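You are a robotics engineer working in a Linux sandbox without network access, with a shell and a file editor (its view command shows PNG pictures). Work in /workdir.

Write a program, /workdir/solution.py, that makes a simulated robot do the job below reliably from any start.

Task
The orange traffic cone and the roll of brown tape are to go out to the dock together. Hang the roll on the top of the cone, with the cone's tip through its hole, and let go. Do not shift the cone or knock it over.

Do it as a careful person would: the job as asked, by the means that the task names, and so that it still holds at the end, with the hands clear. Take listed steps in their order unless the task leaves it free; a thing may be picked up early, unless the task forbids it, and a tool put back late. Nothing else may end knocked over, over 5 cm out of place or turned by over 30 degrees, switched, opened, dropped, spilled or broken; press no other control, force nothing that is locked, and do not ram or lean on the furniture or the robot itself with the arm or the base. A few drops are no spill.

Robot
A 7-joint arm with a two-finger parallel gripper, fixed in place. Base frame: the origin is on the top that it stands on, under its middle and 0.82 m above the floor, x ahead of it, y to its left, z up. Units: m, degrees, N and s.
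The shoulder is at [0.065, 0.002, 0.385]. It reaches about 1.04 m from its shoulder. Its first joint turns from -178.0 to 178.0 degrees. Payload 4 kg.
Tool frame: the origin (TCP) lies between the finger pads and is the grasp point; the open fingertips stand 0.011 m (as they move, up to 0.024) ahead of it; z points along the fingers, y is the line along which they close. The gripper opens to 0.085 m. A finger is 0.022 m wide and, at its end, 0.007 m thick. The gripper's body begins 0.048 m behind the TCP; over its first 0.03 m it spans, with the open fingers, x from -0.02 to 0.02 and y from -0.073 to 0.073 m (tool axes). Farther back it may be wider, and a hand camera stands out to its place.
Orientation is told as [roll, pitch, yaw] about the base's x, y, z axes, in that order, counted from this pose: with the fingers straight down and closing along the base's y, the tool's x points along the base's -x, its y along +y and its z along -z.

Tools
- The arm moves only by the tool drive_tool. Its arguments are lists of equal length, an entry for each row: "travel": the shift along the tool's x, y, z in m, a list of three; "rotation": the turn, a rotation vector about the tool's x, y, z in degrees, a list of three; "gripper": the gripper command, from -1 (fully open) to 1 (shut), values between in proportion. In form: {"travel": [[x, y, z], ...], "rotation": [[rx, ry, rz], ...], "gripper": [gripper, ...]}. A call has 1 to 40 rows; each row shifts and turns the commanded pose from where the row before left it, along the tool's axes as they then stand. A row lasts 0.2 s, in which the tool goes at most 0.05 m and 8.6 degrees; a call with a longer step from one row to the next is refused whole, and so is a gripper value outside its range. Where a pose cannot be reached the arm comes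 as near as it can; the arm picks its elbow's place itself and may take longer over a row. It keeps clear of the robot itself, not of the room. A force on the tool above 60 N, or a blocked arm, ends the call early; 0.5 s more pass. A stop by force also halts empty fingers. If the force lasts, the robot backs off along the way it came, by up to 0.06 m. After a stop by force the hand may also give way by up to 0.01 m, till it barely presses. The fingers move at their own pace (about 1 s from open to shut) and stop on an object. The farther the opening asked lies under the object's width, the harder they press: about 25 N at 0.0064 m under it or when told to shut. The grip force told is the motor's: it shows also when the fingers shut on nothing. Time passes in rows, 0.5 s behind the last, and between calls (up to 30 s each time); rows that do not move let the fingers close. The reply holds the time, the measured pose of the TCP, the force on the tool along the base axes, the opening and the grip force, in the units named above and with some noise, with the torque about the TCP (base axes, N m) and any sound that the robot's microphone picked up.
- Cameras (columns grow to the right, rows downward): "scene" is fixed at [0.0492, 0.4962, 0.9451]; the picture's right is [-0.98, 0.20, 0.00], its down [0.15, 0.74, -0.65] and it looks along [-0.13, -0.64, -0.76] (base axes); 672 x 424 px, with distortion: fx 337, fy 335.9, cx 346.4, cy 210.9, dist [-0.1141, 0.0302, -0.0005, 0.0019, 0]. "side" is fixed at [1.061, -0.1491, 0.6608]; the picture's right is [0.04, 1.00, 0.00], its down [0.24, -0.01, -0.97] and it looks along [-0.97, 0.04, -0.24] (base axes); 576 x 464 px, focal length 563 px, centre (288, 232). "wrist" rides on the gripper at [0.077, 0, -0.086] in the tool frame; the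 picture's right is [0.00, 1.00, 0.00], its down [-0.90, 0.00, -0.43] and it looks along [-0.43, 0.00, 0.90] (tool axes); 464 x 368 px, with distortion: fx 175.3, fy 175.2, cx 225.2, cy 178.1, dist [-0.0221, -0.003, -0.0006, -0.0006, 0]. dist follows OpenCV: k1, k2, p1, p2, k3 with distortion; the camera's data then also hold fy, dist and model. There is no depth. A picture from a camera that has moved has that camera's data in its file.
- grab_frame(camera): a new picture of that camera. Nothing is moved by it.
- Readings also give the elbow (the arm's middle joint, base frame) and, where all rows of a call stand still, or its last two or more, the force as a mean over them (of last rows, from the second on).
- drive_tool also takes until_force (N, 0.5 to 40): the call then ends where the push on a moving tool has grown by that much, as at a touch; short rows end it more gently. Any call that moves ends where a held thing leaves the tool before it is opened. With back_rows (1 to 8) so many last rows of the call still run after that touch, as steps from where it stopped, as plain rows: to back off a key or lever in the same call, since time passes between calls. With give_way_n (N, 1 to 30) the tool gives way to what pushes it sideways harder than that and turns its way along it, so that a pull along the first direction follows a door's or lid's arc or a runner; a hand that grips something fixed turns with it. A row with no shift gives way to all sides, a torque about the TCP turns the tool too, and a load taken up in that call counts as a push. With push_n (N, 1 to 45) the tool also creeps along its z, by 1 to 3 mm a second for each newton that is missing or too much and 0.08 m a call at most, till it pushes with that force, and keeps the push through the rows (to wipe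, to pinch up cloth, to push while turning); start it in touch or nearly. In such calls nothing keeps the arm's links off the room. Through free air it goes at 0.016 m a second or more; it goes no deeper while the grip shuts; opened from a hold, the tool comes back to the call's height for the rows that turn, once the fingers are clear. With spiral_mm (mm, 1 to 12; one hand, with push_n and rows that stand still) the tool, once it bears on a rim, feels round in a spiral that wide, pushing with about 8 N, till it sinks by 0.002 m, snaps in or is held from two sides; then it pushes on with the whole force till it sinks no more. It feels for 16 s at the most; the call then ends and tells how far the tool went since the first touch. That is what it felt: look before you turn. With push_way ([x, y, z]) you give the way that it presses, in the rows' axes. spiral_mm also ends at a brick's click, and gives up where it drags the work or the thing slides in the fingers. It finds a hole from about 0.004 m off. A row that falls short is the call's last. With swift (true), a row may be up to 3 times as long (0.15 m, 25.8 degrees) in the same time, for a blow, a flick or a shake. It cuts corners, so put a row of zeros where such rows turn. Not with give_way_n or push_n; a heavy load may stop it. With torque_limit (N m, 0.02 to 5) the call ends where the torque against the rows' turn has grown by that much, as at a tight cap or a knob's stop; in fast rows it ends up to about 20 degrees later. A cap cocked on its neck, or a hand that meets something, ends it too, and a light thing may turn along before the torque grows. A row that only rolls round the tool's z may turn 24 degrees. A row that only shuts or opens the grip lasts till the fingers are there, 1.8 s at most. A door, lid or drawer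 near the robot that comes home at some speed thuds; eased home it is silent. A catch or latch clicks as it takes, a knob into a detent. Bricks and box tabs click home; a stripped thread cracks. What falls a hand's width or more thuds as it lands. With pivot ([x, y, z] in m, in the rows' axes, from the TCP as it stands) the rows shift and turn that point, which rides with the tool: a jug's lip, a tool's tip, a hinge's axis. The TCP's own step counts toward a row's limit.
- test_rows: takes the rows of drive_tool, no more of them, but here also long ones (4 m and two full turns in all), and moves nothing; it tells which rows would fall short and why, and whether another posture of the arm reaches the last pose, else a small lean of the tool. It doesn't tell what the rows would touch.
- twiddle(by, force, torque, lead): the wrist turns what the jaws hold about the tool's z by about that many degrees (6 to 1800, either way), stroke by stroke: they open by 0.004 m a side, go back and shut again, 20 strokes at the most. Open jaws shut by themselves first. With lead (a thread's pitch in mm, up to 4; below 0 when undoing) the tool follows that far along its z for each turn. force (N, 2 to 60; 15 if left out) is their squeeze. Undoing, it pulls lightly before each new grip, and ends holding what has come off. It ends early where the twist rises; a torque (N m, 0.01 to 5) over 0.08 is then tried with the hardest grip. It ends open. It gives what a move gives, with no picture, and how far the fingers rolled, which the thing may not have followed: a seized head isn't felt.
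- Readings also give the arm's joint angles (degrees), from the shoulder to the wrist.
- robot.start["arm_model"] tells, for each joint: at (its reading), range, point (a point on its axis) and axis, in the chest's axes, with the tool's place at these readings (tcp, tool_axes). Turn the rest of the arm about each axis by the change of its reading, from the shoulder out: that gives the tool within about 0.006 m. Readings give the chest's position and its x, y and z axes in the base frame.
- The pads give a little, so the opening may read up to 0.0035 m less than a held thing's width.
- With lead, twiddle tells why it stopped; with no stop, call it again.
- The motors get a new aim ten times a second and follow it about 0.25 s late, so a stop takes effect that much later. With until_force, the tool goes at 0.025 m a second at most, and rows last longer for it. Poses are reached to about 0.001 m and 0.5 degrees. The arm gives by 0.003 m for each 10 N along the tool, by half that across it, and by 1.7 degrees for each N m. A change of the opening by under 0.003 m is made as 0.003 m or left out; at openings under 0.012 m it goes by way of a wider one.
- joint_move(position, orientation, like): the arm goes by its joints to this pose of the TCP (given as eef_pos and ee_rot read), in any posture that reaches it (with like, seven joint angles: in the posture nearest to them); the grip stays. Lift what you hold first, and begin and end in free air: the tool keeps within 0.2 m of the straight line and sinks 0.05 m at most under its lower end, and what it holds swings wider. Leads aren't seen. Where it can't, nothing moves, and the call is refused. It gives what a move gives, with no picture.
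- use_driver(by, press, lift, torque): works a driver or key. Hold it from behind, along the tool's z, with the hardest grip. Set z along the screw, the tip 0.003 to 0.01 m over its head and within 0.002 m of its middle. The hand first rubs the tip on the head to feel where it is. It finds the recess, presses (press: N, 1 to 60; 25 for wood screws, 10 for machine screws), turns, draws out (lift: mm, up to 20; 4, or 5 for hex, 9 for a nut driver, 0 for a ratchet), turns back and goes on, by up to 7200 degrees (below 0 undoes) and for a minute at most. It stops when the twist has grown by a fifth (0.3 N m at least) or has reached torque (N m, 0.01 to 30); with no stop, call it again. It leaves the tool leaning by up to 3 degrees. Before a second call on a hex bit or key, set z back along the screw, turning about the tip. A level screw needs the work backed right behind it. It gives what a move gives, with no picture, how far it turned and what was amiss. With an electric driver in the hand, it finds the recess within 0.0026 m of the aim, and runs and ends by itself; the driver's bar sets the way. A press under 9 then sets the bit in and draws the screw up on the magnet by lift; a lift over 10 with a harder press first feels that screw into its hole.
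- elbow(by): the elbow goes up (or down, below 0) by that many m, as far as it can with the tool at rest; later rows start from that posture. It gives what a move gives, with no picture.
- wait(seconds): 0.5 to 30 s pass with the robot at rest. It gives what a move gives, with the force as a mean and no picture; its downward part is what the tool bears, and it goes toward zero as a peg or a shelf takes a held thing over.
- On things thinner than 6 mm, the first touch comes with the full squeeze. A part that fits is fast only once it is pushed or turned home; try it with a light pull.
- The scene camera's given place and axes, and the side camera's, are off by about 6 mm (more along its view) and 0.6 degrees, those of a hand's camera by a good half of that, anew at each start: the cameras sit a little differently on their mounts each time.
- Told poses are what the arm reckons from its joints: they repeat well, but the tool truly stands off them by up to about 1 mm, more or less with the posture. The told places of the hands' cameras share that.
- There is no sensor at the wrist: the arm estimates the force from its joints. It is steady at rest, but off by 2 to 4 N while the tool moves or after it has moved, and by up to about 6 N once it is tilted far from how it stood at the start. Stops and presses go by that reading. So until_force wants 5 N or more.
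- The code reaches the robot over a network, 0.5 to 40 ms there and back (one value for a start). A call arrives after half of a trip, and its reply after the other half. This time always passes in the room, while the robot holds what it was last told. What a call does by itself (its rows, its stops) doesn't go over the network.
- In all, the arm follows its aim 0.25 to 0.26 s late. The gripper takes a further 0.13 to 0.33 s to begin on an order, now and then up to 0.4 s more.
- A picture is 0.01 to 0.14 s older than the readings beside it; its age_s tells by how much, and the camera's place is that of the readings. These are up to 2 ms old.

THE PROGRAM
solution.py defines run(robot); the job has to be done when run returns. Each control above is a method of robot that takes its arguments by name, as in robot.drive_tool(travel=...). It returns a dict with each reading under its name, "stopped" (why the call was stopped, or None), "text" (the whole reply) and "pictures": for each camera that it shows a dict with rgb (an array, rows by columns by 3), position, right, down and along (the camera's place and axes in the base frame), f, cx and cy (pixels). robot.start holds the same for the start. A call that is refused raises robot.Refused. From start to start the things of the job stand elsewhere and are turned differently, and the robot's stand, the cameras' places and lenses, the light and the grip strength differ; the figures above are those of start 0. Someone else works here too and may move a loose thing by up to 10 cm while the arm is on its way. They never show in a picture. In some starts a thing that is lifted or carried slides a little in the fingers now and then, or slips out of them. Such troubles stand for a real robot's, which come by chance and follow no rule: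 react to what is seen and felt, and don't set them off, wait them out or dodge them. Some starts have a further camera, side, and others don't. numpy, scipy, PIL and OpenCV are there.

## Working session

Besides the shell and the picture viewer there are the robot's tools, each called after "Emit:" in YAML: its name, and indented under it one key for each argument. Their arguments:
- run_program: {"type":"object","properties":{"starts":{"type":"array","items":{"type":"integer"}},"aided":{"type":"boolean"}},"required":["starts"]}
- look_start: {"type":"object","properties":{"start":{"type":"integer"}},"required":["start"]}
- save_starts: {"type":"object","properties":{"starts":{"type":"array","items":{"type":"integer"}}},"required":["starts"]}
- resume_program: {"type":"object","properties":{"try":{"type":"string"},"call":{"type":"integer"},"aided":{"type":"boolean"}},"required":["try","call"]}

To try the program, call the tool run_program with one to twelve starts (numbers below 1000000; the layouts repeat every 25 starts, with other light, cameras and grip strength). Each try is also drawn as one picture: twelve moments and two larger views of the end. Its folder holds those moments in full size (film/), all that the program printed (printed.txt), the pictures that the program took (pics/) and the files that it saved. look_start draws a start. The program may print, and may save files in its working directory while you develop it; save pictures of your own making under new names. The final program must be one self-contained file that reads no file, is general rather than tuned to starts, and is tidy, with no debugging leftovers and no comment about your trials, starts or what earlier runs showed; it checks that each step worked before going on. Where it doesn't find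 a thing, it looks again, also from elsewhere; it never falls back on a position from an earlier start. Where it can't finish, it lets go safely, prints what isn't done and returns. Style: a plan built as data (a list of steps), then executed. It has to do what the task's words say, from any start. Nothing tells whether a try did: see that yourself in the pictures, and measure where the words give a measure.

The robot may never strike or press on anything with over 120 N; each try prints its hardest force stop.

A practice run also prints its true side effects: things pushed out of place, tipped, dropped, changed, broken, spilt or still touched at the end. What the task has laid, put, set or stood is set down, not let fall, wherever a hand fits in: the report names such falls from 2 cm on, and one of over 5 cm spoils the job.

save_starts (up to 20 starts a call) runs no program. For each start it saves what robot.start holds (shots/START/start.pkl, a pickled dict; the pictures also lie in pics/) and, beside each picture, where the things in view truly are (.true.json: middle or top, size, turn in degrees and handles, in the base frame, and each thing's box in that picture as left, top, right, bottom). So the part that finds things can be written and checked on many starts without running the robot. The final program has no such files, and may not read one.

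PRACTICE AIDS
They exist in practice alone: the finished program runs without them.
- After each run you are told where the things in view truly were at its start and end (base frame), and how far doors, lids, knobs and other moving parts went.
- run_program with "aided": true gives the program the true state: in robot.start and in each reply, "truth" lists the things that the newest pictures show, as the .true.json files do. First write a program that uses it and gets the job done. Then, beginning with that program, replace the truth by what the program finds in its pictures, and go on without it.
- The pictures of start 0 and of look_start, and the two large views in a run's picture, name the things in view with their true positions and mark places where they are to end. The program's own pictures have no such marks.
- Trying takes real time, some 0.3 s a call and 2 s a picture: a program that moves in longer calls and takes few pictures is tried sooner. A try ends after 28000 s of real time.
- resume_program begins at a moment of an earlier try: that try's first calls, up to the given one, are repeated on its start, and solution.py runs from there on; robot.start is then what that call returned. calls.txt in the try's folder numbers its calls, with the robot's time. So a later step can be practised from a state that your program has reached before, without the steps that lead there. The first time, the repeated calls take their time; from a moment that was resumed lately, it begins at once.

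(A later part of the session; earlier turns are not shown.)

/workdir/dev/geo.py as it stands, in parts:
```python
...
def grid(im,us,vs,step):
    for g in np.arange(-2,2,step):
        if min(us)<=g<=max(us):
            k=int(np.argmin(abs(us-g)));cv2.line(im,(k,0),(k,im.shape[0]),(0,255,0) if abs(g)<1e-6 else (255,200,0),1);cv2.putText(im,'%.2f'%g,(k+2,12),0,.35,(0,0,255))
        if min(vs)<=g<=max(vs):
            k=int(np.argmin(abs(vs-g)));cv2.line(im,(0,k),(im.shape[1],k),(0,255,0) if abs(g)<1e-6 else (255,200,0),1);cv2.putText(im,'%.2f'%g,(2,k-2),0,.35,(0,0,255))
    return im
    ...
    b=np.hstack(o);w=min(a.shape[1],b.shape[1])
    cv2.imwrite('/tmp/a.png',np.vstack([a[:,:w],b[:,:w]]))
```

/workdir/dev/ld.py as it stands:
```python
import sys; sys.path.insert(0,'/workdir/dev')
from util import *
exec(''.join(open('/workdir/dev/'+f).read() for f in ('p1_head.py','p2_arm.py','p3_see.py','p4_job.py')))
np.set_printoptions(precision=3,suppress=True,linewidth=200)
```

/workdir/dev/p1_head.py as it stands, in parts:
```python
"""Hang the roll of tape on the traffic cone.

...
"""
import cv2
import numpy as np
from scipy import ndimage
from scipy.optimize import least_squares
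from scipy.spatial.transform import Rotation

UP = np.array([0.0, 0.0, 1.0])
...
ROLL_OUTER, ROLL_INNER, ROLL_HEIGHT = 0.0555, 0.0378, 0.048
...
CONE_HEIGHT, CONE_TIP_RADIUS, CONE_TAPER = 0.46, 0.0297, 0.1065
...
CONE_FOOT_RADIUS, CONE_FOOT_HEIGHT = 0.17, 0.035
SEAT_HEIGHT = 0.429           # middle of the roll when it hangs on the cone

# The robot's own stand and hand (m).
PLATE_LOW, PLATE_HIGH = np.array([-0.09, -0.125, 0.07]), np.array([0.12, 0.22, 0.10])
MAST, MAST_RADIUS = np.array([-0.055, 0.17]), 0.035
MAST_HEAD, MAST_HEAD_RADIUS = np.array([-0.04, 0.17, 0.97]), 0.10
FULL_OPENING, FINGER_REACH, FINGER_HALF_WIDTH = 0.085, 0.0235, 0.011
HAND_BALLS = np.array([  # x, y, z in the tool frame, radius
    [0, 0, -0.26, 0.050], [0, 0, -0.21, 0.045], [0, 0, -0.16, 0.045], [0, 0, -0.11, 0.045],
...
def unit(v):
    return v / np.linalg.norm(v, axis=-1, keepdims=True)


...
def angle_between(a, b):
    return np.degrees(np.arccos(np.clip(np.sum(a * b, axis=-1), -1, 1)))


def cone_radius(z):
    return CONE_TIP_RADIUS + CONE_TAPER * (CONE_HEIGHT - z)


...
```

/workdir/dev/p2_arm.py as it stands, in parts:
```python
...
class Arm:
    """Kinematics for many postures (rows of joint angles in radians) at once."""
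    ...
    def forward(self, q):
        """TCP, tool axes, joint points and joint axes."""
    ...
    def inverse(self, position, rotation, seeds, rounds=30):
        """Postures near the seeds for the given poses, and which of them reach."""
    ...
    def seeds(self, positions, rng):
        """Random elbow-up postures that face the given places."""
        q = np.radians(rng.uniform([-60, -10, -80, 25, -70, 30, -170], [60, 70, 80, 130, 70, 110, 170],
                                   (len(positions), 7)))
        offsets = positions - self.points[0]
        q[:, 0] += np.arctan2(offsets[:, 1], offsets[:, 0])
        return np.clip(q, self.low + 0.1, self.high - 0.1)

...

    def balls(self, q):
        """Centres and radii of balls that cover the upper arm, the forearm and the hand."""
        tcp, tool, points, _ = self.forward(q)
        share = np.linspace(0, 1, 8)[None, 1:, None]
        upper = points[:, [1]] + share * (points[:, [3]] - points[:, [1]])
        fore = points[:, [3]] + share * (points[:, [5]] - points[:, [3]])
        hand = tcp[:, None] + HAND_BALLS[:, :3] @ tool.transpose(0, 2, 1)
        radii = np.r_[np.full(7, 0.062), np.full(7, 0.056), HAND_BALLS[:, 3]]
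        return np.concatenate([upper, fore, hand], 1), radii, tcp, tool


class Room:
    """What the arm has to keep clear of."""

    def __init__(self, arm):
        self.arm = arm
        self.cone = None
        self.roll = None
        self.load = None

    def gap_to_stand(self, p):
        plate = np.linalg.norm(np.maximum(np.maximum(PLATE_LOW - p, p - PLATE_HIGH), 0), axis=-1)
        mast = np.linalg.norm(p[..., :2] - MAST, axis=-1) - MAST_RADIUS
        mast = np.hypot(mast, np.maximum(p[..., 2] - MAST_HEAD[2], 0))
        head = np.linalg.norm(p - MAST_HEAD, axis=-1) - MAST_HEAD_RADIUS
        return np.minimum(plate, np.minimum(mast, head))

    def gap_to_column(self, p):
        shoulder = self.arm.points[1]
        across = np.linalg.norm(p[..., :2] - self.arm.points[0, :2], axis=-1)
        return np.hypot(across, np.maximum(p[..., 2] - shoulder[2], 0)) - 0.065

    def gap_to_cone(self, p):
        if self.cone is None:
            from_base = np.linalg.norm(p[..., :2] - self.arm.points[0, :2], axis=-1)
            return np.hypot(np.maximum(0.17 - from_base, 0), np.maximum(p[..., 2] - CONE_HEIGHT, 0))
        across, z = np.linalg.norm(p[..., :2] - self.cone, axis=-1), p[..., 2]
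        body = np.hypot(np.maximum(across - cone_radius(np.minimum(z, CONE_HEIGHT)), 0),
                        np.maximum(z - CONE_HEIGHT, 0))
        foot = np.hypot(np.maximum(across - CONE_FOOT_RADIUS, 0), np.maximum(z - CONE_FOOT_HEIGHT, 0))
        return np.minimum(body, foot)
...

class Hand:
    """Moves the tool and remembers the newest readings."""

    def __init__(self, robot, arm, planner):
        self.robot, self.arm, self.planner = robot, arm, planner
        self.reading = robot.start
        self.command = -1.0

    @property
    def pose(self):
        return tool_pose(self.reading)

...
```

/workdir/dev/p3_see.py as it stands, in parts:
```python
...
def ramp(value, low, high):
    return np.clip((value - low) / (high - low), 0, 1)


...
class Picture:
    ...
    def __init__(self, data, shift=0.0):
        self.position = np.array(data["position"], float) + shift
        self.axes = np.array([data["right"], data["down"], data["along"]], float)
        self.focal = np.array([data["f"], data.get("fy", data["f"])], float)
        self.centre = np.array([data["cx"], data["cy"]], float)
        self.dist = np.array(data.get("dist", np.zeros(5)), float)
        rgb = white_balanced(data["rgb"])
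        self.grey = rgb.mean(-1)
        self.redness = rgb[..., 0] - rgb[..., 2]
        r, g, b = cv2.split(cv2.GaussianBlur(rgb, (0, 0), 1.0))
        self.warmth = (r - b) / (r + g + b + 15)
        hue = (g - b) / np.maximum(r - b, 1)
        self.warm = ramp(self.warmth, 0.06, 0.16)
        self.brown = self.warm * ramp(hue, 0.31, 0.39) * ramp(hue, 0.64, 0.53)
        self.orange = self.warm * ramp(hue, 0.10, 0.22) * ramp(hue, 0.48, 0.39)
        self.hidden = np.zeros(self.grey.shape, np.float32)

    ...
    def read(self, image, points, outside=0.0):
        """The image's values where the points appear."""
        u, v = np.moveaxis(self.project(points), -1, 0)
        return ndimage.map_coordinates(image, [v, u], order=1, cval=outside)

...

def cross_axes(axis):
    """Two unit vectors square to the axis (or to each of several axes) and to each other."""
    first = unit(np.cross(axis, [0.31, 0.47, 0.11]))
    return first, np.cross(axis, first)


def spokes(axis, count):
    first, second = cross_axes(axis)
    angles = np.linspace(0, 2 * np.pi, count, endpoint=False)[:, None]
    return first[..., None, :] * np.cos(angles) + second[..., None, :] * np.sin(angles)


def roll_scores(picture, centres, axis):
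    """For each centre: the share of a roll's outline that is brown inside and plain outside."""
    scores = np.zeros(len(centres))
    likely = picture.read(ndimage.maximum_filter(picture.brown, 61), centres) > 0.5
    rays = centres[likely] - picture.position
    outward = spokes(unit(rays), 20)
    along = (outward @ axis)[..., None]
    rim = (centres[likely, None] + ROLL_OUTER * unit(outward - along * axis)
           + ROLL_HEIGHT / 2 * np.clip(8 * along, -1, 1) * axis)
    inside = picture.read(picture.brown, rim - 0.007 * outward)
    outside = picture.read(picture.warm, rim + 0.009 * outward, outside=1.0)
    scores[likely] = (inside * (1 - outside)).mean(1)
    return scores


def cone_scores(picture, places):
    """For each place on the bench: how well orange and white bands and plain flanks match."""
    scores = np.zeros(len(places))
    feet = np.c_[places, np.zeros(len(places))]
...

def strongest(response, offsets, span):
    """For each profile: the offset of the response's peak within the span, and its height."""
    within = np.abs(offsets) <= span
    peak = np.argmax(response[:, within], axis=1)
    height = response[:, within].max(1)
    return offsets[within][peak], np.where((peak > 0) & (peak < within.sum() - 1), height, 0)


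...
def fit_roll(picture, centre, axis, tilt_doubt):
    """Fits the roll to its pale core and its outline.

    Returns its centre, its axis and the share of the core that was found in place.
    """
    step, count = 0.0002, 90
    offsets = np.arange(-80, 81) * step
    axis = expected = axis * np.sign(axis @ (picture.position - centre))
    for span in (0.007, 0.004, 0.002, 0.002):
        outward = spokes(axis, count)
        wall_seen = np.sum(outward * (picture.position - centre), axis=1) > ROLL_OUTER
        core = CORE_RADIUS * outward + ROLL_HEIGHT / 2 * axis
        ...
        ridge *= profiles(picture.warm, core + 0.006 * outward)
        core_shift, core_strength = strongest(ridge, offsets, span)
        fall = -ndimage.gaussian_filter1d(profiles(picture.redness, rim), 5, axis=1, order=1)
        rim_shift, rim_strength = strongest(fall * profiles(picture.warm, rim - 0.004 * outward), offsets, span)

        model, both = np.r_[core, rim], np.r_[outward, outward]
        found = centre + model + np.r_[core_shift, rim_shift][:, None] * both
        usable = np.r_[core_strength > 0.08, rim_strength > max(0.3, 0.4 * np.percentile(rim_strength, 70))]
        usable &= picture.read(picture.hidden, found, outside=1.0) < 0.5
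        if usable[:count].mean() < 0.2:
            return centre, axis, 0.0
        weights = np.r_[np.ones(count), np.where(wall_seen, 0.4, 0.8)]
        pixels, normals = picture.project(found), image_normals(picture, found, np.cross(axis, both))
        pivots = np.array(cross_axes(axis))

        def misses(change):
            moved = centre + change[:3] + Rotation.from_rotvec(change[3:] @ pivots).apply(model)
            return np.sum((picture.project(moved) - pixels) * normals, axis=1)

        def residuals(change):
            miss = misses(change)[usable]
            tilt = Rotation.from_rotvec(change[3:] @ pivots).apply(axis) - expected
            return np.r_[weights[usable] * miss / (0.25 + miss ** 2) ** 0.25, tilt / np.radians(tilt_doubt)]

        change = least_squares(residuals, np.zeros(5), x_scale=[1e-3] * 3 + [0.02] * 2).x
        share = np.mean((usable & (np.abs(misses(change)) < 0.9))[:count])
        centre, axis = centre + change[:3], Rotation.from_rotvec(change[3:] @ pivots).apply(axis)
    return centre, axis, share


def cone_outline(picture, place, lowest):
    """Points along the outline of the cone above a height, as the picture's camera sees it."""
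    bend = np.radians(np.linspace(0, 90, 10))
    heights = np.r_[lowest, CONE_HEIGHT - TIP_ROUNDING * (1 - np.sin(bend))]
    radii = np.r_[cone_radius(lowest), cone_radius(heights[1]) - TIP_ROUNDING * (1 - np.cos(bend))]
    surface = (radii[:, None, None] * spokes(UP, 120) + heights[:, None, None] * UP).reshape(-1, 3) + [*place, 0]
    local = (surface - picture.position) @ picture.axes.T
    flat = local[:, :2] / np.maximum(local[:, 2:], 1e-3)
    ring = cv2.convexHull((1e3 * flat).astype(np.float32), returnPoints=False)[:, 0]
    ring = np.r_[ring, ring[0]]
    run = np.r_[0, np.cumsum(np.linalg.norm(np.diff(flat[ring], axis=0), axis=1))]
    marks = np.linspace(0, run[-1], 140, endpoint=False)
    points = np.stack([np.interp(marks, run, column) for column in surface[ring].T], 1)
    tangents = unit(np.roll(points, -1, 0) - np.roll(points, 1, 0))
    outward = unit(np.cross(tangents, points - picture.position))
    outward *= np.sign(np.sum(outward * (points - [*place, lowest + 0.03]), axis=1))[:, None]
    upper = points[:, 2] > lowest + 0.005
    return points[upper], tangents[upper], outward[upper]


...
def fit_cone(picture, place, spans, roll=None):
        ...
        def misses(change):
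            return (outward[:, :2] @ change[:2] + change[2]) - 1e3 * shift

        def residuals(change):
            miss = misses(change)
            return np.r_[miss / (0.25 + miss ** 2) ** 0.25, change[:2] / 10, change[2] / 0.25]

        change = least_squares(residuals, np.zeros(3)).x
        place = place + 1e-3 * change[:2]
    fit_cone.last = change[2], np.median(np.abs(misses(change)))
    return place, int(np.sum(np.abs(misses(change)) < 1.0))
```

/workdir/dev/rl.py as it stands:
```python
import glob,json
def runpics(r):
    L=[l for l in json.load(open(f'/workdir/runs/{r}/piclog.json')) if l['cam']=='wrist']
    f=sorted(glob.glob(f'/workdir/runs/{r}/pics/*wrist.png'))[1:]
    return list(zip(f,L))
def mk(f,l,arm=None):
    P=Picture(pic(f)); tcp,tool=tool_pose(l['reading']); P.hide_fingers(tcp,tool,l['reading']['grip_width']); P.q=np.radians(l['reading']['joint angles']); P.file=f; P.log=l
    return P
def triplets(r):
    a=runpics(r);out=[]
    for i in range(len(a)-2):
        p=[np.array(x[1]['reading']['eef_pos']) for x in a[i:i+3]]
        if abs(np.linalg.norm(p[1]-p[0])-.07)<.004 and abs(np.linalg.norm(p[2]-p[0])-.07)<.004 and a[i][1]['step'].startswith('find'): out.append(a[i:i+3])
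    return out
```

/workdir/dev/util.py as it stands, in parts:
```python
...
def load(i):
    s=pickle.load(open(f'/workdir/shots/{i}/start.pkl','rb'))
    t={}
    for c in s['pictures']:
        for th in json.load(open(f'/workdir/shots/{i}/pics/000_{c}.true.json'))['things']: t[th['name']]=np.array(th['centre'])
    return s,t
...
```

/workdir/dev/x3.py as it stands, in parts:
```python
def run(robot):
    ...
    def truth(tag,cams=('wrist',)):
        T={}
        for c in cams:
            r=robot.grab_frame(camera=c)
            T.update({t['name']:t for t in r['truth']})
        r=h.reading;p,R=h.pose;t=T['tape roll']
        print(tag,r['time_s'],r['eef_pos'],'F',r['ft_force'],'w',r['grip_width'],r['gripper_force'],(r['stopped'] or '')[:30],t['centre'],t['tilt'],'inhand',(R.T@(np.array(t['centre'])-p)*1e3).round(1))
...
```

```bash
cd /workdir/dev && mkdir -p old && cp p?_*.py old/ && python3 - <<'E'
import re
s=open('p1_head.py').read()
s=s.replace('''import cv2
import numpy as np
from scipy import ndimage
from scipy.optimize import least_squares
from scipy.spatial.transform import Rotation
''','''from collections import Counter, namedtuple

import cv2
import numpy as np
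from scipy import ndimage, sparse
from scipy.optimize import least_squares
from scipy.sparse.csgraph import dijkstra
from scipy.spatial import KDTree
from scipy.spatial.transform import Rotation
''')
s=s.replace('''# The robot's own stand and hand (m).''','''GOODS_HEIGHT = 0.40           # other goods may stand this tall wherever the bench has not been seen

# The robot's own stand, arm and hand (m).''').replace('''on the cone

GOODS''','''on the cone
GOODS''')
s=s.replace('''MAST, MAST_RADIUS = np.array([-0.055, 0.17]), 0.035
MAST_HEAD, MAST_HEAD_RADIUS = np.array([-0.04, 0.17, 0.97]), 0.10
''','''MAST, MAST_RADIUS = np.array([-0.055, 0.17]), 0.028
MAST_HEAD, MAST_HEAD_RADIUS = np.array([-0.03, 0.17, 0.85]), 0.07
''')
s=s.replace('''HAND_BALLS = np.array([''','''UPPER_ARM_BALLS, UPPER_ARM_RADIUS = np.linspace(0, 1, 8)[1:], 0.06
FOREARM_BALLS = np.array([  # share of its length, offset along the elbow's axis, radius
    [0.18, 0.030, 0.042], [0.33, 0.022, 0.042], [0.48, 0.005, 0.042], [0.64, 0, 0.042],
    [0.80, 0, 0.046], [1.0, 0, 0.056]])
HAND_BALLS = np.array([''')
s=s.replace('''def cone_radius(z):''','''def cross_axes(axis):
    """Two unit vectors square to the axis (or to each of several axes) and to each other."""
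    first = unit(np.cross(axis, [0.31, 0.47, 0.11]))
    return first, np.cross(axis, first)


def spokes(axis, count):
    first, second = cross_axes(axis)
    angles = np.linspace(0, 2 * np.pi, count, endpoint=False)[:, None]
    return first[..., None, :] * np.cos(angles) + second[..., None, :] * np.sin(angles)


def tilted_axes(spacing):
    """Directions all over the upper half sphere, about that many degrees apart."""
    axes = []
    for tilt in np.radians(np.linspace(0, 90, round(90 / spacing) + 1)):
        count = max(round(360 / spacing * np.sin(tilt)), 1)
        axes += list(np.cos(tilt) * UP + np.sin(tilt) * spokes(UP, count))
    return np.array(axes)


def lattice(*lines):
    return np.stack(np.meshgrid(*lines, indexing="ij"), -1)


def around(reach, step):
    return np.arange(-round(reach / step), round(reach / step) + 1) * step


def cone_radius(z):''')
open('p1_head.py','w').write(s)

s=open('p2_arm.py').read()
a=s.index('    def balls(self, q):');b=s.index('class Hand:')
s=s[:a]+'''    def balls(self, q):
        """Centres and radii of balls that cover the upper arm, the forearm and the hand; and the tool's pose."""
        tcp, tool, points, axes = self.forward(q)
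        shoulder, elbow, wrist = points[:, [1]], points[:, [3]], points[:, [5]]
        upper = shoulder + UPPER_ARM_BALLS[:, None] * (elbow - shoulder)
        fore = elbow + FOREARM_BALLS[:, [0]] * (wrist - elbow) + FOREARM_BALLS[:, [1]] * axes[:, [3]]
        hand = tcp[:, None] + HAND_BALLS[:, :3] @ tool.transpose(0, 2, 1)
        radii = np.r_[np.full(len(UPPER_ARM_BALLS), UPPER_ARM_RADIUS), FOREARM_BALLS[:, 2], HAND_BALLS[:, 3]]
        return np.concatenate([upper, fore, hand], 1), radii, tcp, tool


class Room:
    """What the arm has to keep clear of: its stand, the cone and the goods on the bench."""

    CELL = 0.02

    def __init__(self, arm):
        self.arm = arm
        self.cone = None    # its place on the bench
        self.load = None    # centre and axis of the held roll, in the tool frame
        self.stand_margin = 0.0
        self.voxels = lattice(around(1.2, self.CELL), around(1.2, self.CELL), np.arange(29) * self.CELL)
        self.heights = self.gaps = None
        self.forget_goods()

    def set_heights(self, heights):
        self.heights = heights
        self.gaps = self.CELL * ndimage.distance_transform_edt(self.voxels[..., 2] > heights[..., None] + 1e-6)

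    def forget_goods(self):
        from_base = np.linalg.norm(self.voxels[:, :, 0, :2] - self.arm.points[0, :2], axis=-1)
        self.set_heights(np.where(from_base < 0.16, 0.0, GOODS_HEIGHT))

    def take_in(self, relief):
        """Goods stand on the bench, so none is taller than the lowest line of sight over it."""
        lowest = np.where(relief.in_sight(self.voxels), self.voxels[..., 2], GOODS_HEIGHT).min(-1)
        self.set_heights(np.minimum(self.heights, lowest))

    def gap_to_goods(self, p):
        index = np.moveaxis((p - self.voxels[0, 0, 0]) / self.CELL, -1, 0)
        return np.minimum(ndimage.map_coordinates(self.gaps, index, order=1, mode="nearest"), p[..., 2])

    def gap_to_stand(self, p):
        plate = np.linalg.norm(np.maximum(np.maximum(PLATE_LOW - p, p - PLATE_HIGH), 0), axis=-1)
        mast = np.hypot(np.linalg.norm(p[..., :2] - MAST, axis=-1), np.maximum(p[..., 2] - MAST_HEAD[2], 0))
        head = np.linalg.norm(p - MAST_HEAD, axis=-1) - MAST_HEAD_RADIUS
        return np.minimum(plate, np.minimum(mast - MAST_RADIUS, head) - self.stand_margin)

    def gap_to_column(self, p):
        shoulder = self.arm.points[1]
        across = np.linalg.norm(p[..., :2] - self.arm.points[0, :2], axis=-1)
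        return np.hypot(across, np.maximum(p[..., 2] - shoulder[2], 0)) - 0.065

    def gap_to_cone(self, p):
        if self.cone is None:
            from_base = np.linalg.norm(p[..., :2] - self.arm.points[0, :2], axis=-1)
            return np.hypot(np.maximum(0.17 - from_base, 0), np.maximum(p[..., 2] - CONE_HEIGHT, 0))
        across, z = np.linalg.norm(p[..., :2] - self.cone[:2], axis=-1), p[..., 2]
        body = np.hypot(np.maximum(across - cone_radius(np.minimum(z, CONE_HEIGHT)), 0),
                        np.maximum(z - CONE_HEIGHT, 0))
        foot = np.hypot(np.maximum(across - CONE_FOOT_RADIUS, 0), np.maximum(z - CONE_FOOT_HEIGHT, 0))
        return np.minimum(body, foot)

    def clearance(self, q, at_cone=False, at_bench=False):
        """Least gap (m) in each posture; the fingers and the load may be let near their work."""
        centres, radii, tcp, tool = self.arm.balls(q)
        if self.load is not None and not (at_cone or at_bench):
            centres = np.concatenate([centres, (tcp + tool @ self.load[0])[:, None]], 1)
            radii = np.r_[radii, ROLL_OUTER + 0.005]
        elbow, hand = len(UPPER_ARM_BALLS) - 1, -len(HAND_BALLS) - 2
        fingers = -6 if at_cone else -4 if at_bench else None
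        checks = [(self.gap_to_stand, slice(None)), (self.gap_to_column, slice(hand, None)),
                  (self.gap_to_goods, slice(elbow, fingers)), (self.gap_to_cone, slice(fingers if at_cone else None))]
        return np.min([(gap(centres[:, part]) - radii[part]).min(1) for gap, part in checks], axis=0)


class Planner:
    """Chooses postures and joint paths that keep the arm clear."""

    def __init__(self, arm, room):
        self.arm, self.room = arm, room
        self.rng = np.random.default_rng(0)

    def choose(self, ways, now, costs=0.0, tries=16, **allowed):
        """The best of several straight tool moves, each a list of places and one orientation.

        Returns its index and the posture to begin it in, or None.
        """
        index = np.repeat(np.arange(len(ways)), tries)
        places = np.array([way[0] for way in ways])[index]
        rotations = np.array([way[1] for way in ways])[index]
        first, fine = self.arm.inverse(places[:, 0], rotations, self.arm.seeds(places[:, 0], self.rng))
        index, places, rotations, first = index[fine], places[fine], rotations[fine], first[fine]
        if not len(index):
            return None
        q, gap, slack = first, self.room.clearance(first, **allowed), self.arm.slack(first)
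        for k in range(1, places.shape[1]):
            q, fine = self.arm.inverse(places[:, k], rotations, q, rounds=6)
            gap = np.minimum(gap, np.where(fine, self.room.clearance(q, **allowed), -1))
            slack = np.minimum(slack, self.arm.slack(q))
        cost = (np.broadcast_to(costs, len(ways))[index] + 100 * np.maximum(0.06 - gap, 0)
                + 0.2 * np.maximum(15 - slack, 0) + 0.15 * np.linalg.norm(first - now, axis=1))
        cost[(gap < 0.005) | (slack < 2.5)] = np.inf
        best = np.argmin(cost)
        self.last = (gap[best], slack[best], cost[best])  # DEV
        return (index[best], first[best]) if np.isfinite(cost[best]) else None

    def leg_costs(self, a, b, ends):
        """Cost of straight joint moves from postures a to postures b; infinite where not clear.

        Next to the ends of the whole path the gap may be as small as it is there.
        """
        q = np.linspace(a, b, 20, axis=1).reshape(-1, 7)
        gap = self.room.clearance(q)
        needed = self.room.clearance(ends) - 0.004 + 0.04 * np.linalg.norm(q[:, None] - ends, axis=-1)
        blocked = (gap < np.minimum(needed.min(1), 0.03)).reshape(len(a), -1).any(1)
        tcp, tool, _, _ = self.arm.forward(q)
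        dear = 1 + 150 * np.maximum(0.08 - gap, 0)
        if self.room.load is not None:
            dear += np.maximum(angle_between(tool @ self.room.load[1], UP) - 20, 0) / 10
        steps = np.linalg.norm(np.diff(tcp.reshape(len(a), -1, 3), axis=1), axis=-1)
        steps += np.linalg.norm(b - a, axis=1, keepdims=True) / 150
        return np.where(blocked, np.inf, 0.1 + (steps * dear.reshape(len(a), -1)[:, 1:]).sum(1))

    def path(self, start, goal):
        """Postures that lead from start to goal through a random roadmap, or None."""
        ends = np.array([start, goal])
        if self.room.clearance(np.linspace(start, goal, 40)).min() > 0.06:
            return [goal]
        for spread, count in ((0.4, 250), (0.7, 500), (1.0, 900)):
            share = np.clip(self.rng.uniform(-0.2, 1.2, (4000, 1)), 0, 1)
            nodes = start + share * (goal - start) + self.rng.normal(0, spread, (4000, 7)) * self.rng.random((4000, 1))
            nodes = np.clip(nodes, self.arm.low + 0.06, self.arm.high - 0.06)
            nodes = np.r_[ends, nodes[(self.room.clearance(nodes) > 0.03) & (nodes[:, 3] > 0.2)][:count]]
            near = KDTree(nodes).query(nodes, min(7, len(nodes)))[1]
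            pairs = {(min(i, j), max(i, j)) for i, row in enumerate(near) for j in (0, 1, *row) if i != j}
            i, j = np.array(sorted(pairs)).T
            graph = sparse.csr_matrix((self.leg_costs(nodes[i], nodes[j], ends), (i, j)), shape=(len(nodes),) * 2)
            costs, following = dijkstra(graph, directed=False, indices=1, return_predecessors=True)
            if np.isfinite(costs[0]):
                route = [following[0]]
                while route[-1] != 1:
                    route.append(following[route[-1]])
                return list(nodes[route])
        return None


'''+s[b:]
open('p2_arm.py','w').write(s)

s=open('p3_see.py').read()
s=s.replace('''        self.warmth = (r - b) / (r + g + b + 15)
        hue = (g - b) / np.maximum(r - b, 1)
        self.warm = ramp(self.warmth, 0.06, 0.16)
        self.brown = self.warm * ramp(hue, 0.31, 0.39) * ramp(hue, 0.64, 0.53)
        self.orange = self.warm * ramp(hue, 0.10, 0.22) * ramp(hue, 0.48, 0.39)
''','''        warmth, hue = (r - b) / (r + g + b + 15), (g - b) / np.maximum(r - b, 1)
        self.warm = ramp(warmth, 0.04, 0.10)
        self.brown = self.warm * ramp(hue, 0.26, 0.34) * ramp(hue, 0.64, 0.53)
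        self.orange = ramp(warmth, 0.06, 0.16) * ramp(hue, 0.10, 0.22) * ramp(hue, 0.48, 0.39)
        self.near_brown = ndimage.maximum_filter(self.brown, 81)
''')
a=s.index('def cross_axes(axis):');b=s.index('def strongest(')
s=s[:a]+'''class Relief:
    """The height at which each of a camera's lines of sight ends, from pictures taken a little apart.

    Lines of sight are told by where they meet the plane of the bench.
    """

    STEP = 0.004

    def __init__(self, pictures):
        self.eye = pictures[0].position
        self.bench = lattice(around(0.92, self.STEP), around(0.92, self.STEP), [0.0])[:, :, 0] + self.eye * [1, 1, 0]
        first, *others = [self.laid_flat(picture) for picture in pictures]
        levels = self.eye[2] * (1 - 1 / np.arange(0.36, 3.6, 0.04))
        likeness = np.array([self.likeness(first, others, pictures[1:], level) for level in levels])
        best, peak = likeness.argmax(0), likeness.max(0)
        rival = np.where(np.abs(np.arange(len(levels))[:, None, None] - best) > 4, likeness, 0).max(0)
        steady = ndimage.maximum_filter(best, 3) - ndimage.minimum_filter(best, 3) <= 2
        patches, _ = ndimage.label((peak > 0.4) & (rival < peak - 0.12) & steady & (first[..., 1] > 0.5))
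        matched = (patches > 0) & (np.bincount(patches.ravel())[patches] > 80)
        heights = np.where(matched, np.maximum(levels[best], 0), np.inf)
        self.heights = np.where(matched, heights, ndimage.grey_opening(heights, 41))

    def laid_flat(self, picture):
        """The picture's fine texture, and where it is valid, on the plane of the bench."""
        texture = cv2.GaussianBlur(np.log(picture.grey + 20), (0, 0), 0.9)
        texture -= cv2.GaussianBlur(texture, (0, 0), 2.5)
        texture /= np.sqrt(cv2.GaussianBlur(texture ** 2, (0, 0), 3) + 0.004 ** 2)
        return np.dstack([picture.read(texture, self.bench), picture.read(1 - picture.hidden, self.bench)])

    def likeness(self, first, others, pictures, level):
        """How well the flat pictures agree if what they show lies at this level."""
        corner, agreement, power = self.bench[0, 0], 0.0, 0.0
        for other, picture in zip(others, pictures):
            near, far = 1 - level / self.eye[2], 1 / (1 - level / picture.position[2])
            shift = picture.position + (self.eye + (corner - self.eye) * near - picture.position) * far - corner
            moved = cv2.warpAffine(other, np.c_[np.eye(2) * near * far, shift[1::-1] / self.STEP], first.shape[:2],
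                                   flags=cv2.INTER_LINEAR | cv2.WARP_INVERSE_MAP)
            valid = first[..., 1] * moved[..., 1]
            agreement += 2 * valid * first[..., 0] * moved[..., 0]
            power += valid * (first[..., 0] ** 2 + moved[..., 0] ** 2)
        return cv2.GaussianBlur(agreement, (0, 0), 6) / (cv2.GaussianBlur(power, (0, 0), 6) + 0.4)

    def in_sight(self, points):
        """Which points the camera saw through."""
        stretch = self.eye[2] / np.maximum(self.eye[2] - points[..., 2:], 1e-3)
        index = (self.eye + (points - self.eye) * stretch - self.bench[0, 0])[..., :2] / self.STEP
        ends = ndimage.map_coordinates(self.heights, np.moveaxis(index, -1, 0), order=0, cval=np.inf)
        return points[..., 2] > ends - 0.012

    def centres(self, half_height):
        """For the lines of sight: where the middle of a thing of that height would be."""
        tops, bench = self.heights[::2, ::2], self.bench[::2, ::2]
        raised = (tops > 2 * half_height + 0.03) & (tops < GOODS_HEIGHT)
        heights = np.where(raised, tops - half_height, half_height)
        return bench + (self.eye - bench) * heights[..., None] / self.eye[2]


def roll_scores(picture, centres, axis=UP):
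    """For each centre: the share of a roll's outline that is brown inside and plain outside."""
    scores = np.zeros(len(centres))
    likely = picture.read(picture.near_brown, centres) > 0.5
    rays = centres[likely] - picture.position
    pixel = np.linalg.norm(rays, axis=1)[:, None, None] / picture.focal[0]
    outward = spokes(unit(rays), 20)
    along = (outward @ axis)[..., None]
    rim = (centres[likely, None] + ROLL_OUTER * unit(outward - along * axis)
           + ROLL_HEIGHT / 2 * np.clip(8 * along, -1, 1) * axis)
    inside = picture.read(picture.brown, rim - (0.006 + 1.2 * pixel) * outward)
    outside = picture.read(picture.warm, rim + 0.008 * outward, outside=1.0)
    scores[likely] = (inside * (1 - outside)).mean(1)
    return scores


def cone_scores(picture, feet):
    """For each place on the bench: how well orange and white bands and plain flanks match."""
    scores = np.zeros(len(feet))
    likely = np.max([picture.read(picture.orange, feet + z * UP) for z in (0.12, 0.42)], axis=0) > 0.3
    feet = feet[likely]
    toward = unit((picture.position - feet) * [1, 1, 0])
    across = np.cross(UP, toward)

    def band(heights, angles, extra=0.0):
        values = [picture.read(picture.orange, feet + z * UP + (cone_radius(z) + extra)
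                               * (np.cos(a) * toward + np.sin(a) * across))
                  for z in heights for a in np.radians(angles)]
        return np.mean(values, axis=0)

    front, flanks = (-55, 0, 55), (-90, 90)
    orange = np.mean([band(heights, front) for heights in ((0.07, 0.16), (0.26, 0.285), (0.36, 0.40, 0.445))], axis=0)
    white = band((0.195, 0.235, 0.31, 0.33), front)
    beside = band((0.10, 0.16, 0.27, 0.37, 0.44), flanks, extra=0.015)
    scores[likely] = np.maximum(orange - white - beside, 0)
    return scores


def bench_places(height):
    return lattice(around(1.1, 0.007), around(1.1, 0.007), [height])[:, :, 0]


def best_places(score, pictures, grid, *arguments):
    """The places of the grid that match best over all pictures, as (score, place), the best first."""
    total = 0.0
    for picture in pictures:
        scores = score(picture, grid.reshape(-1, 3), *arguments).reshape(grid.shape[:2]) ** 2
        total = total + 0.5 * scores + 0.5 * ndimage.maximum_filter(scores, 5)
    total = ndimage.gaussian_filter(total, 0.7) * (np.linalg.norm(grid, axis=-1) < 1.1)
    peaks = (total == ndimage.maximum_filter(total, 15)) & (total > 0)
    return sorted(zip(np.sqrt(total[peaks]), grid[peaks]), key=lambda peak: -peak[0])[:4]


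'''+s[b:]
s=s.replace('''    Returns its centre, its axis and the share of the core that was found in place.''','''    Returns its centre, its axis and the share of the visible core that was found in place.''')
s=s.replace('''        usable &= picture.read(picture.hidden, found, outside=1.0) < 0.5
        if usable[:count].mean() < 0.2:''','''        visible = picture.read(picture.hidden, found, outside=1.0) < 0.5
        usable &= visible
        if usable[:count].mean() < 0.2:''')
s=s.replace('''        share = np.mean((usable & (np.abs(misses(change)) < 0.9))[:count])
''','''        share = np.sum((usable & (np.abs(misses(change)) < 0.9))[:count]) / max(visible[:count].sum(), count / 2)
''')
s=s.replace('''def cone_outline(''','''def locate_roll(picture, centre, axis, reach):
    """The roll's centre and axis within reach of the given centre, or None; first tries the given axis."""
    frame = np.array([*cross_axes(axis), axis])
    sight = unit(picture.position - centre)
    any_axis = [other for other in tilted_axes(18) if abs(other @ sight) > 0.3]
    for axes, step, depths, doubt in (([axis], 0.003, around(0.012, 0.006), 4.0),
                                      (any_axis, 0.005, around(0.036, 0.012), 15.0)):
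        centres = centre + lattice(around(reach, step), around(reach, step), depths).reshape(-1, 3) @ frame
        scores = np.array([roll_scores(picture, centres, other) for other in axes])
        fits = [fit_roll(picture, centres[scores[k].argmax()], axes[k], doubt) for k in np.argsort(-scores.max(1))[:6]]
        found_centre, found_axis, share = max(fits, key=lambda fit: fit[2])
        locate_roll.last = share, len(axes)  # DEV
        if share > 0.55:
            return found_centre, found_axis
    return None


def cone_outline(''')
s=s.replace("+ [*place, 0]\n","+ place\n").replace("points - [*place, lowest + 0.03]","points - place - (lowest + 0.03) * UP")
s=s.replace("place = place + 1e-3 * change[:2]","place = place + 1e-3 * np.r_[change[:2], 0]").replace("np.median(np.abs(misses(change)))\n","np.median(np.abs(misses(change)))  # DEV\n")
open('p3_see.py','w').write(s)
E
cat > /tmp/q.py <<'E'
exec(open('/workdir/dev/ld.py').read());exec(open('/workdir/dev/rl.py').read())
import time
from geo import grid as G
rows=[]
for r,k in [('007_start13',0),('006_start0',-1),('006_start1',0),('007_start4',0),('007_start6',0),('007_start12',0),('006_start15',0),('007_start25',0)]:
    T=triplets(r)[k];ps=[mk(*x) for x in T]
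    s,t=load(int(r[9:]));room=Room(Arm(s))
    t0=time.time();rel=Relief(ps);t1=time.time();room.take_in(rel);t2=time.time()
    print(r,t1-t0,t2-t1,best_places(roll_scores,ps,rel.centres(.024))[:2],t['tape roll'],time.time()-t2)
    im=cv2.applyColorMap((np.clip(room.heights.T/0.42,0,1)*255).astype(np.uint8),cv2.COLORMAP_JET)
    im=cv2.resize(im,None,fx=4,fy=4,interpolation=0)
    for n,rad in (('tape roll',.055),('traffic cone',.08)):
        cv2.circle(im,tuple(((t[n][:2]+1.21)*200).astype(int).tolist()),int(rad*200),(255,255,255),1)
    if r[9:]=='13': cv2.circle(im,tuple(((np.array([-.116,-.437])+1.21)*200).astype(int).tolist()),20,(255,255,255),1)
    if r[9:]=='6': cv2.circle(im,tuple(((np.array([.933,-.594])+1.21)*200).astype(int).tolist()),20,(255,255,255),1)
    im=im[::-1].copy()[20:-20,30:];cv2.putText(im,r,(5,20),0,.6,(0,255,255));rows.append(im)
cv2.imwrite('/tmp/a.png',np.vstack([np.hstack(rows[:4]),np.hstack(rows[4:])]))
E
cd /workdir; python3 /tmp/q.py
```

```text
007_start13 0.960777759552002 0.04052305221557617 [(np.float64(1.5631272748652472), array([ 0.057, -0.286,  0.024])), (np.float64(0.603903697542767), array([ 0.299, -0.859,  0.121]))] [ 0.054 -0.286  0.024] 0.42739057540893555
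006_start0 0.7363200187683105 0.04122734069824219 [(np.float64(1.527352715450922), array([0.035, 0.242, 0.024])), (np.float64(0.687367260069139), array([-0.51 , -0.173,  0.024]))] [0.036 0.255 0.024] 0.437938928604126
006_start1 1.0898935794830322 0.05622243881225586 [(np.float64(1.5624415819418724), array([0.706, 0.321, 0.024])), (np.float64(0.6271196565828301), array([0.383, 0.014, 0.024]))] [0.705 0.32  0.024] 0.576693058013916
007_start4 1.067136526107788 0.044446706771850586 [(np.float64(1.5841508245303995), array([-0.007, -0.372,  0.024])), (np.float64(0.7605144156657003), array([ 0.216, -0.917,  0.135]))] [-0.004 -0.366  0.024] 0.32913684844970703
007_start6 0.7748317718505859 0.04440021514892578 [(np.float64(1.5909263328115202), array([ 0.56 , -0.462,  0.024])), (np.float64(0.6835071171974054), array([ 0.412, -0.173,  0.322]))] [ 0.557 -0.461  0.024] 0.3494992256164551
007_start12 0.9794676303863525 0.037056922912597656 [(np.float64(1.5182458678709414), array([0.876, 0.104, 0.024])), (np.float64(0.4971141307794774), array([ 0.945, -0.257,  0.024]))] [0.87  0.104 0.024] 0.28783583641052246
006_start15 0.9028494358062744 0.037484169006347656 [(np.float64(1.5927596950831715), array([0.892, 0.1  , 0.024])), (np.float64(0.5497740662091576), array([ 0.938, -0.155,  0.024]))] [0.894 0.09  0.024] 0.2769198417663574
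007_start25 0.7139992713928223 0.03858494758605957 [(np.float64(1.45645637691409), array([0.035, 0.248, 0.024])), (np.float64(0.561243061363746), array([-0.526, -0.166,  0.024]))] [0.036 0.255 0.024] 0.44064879417419434
```

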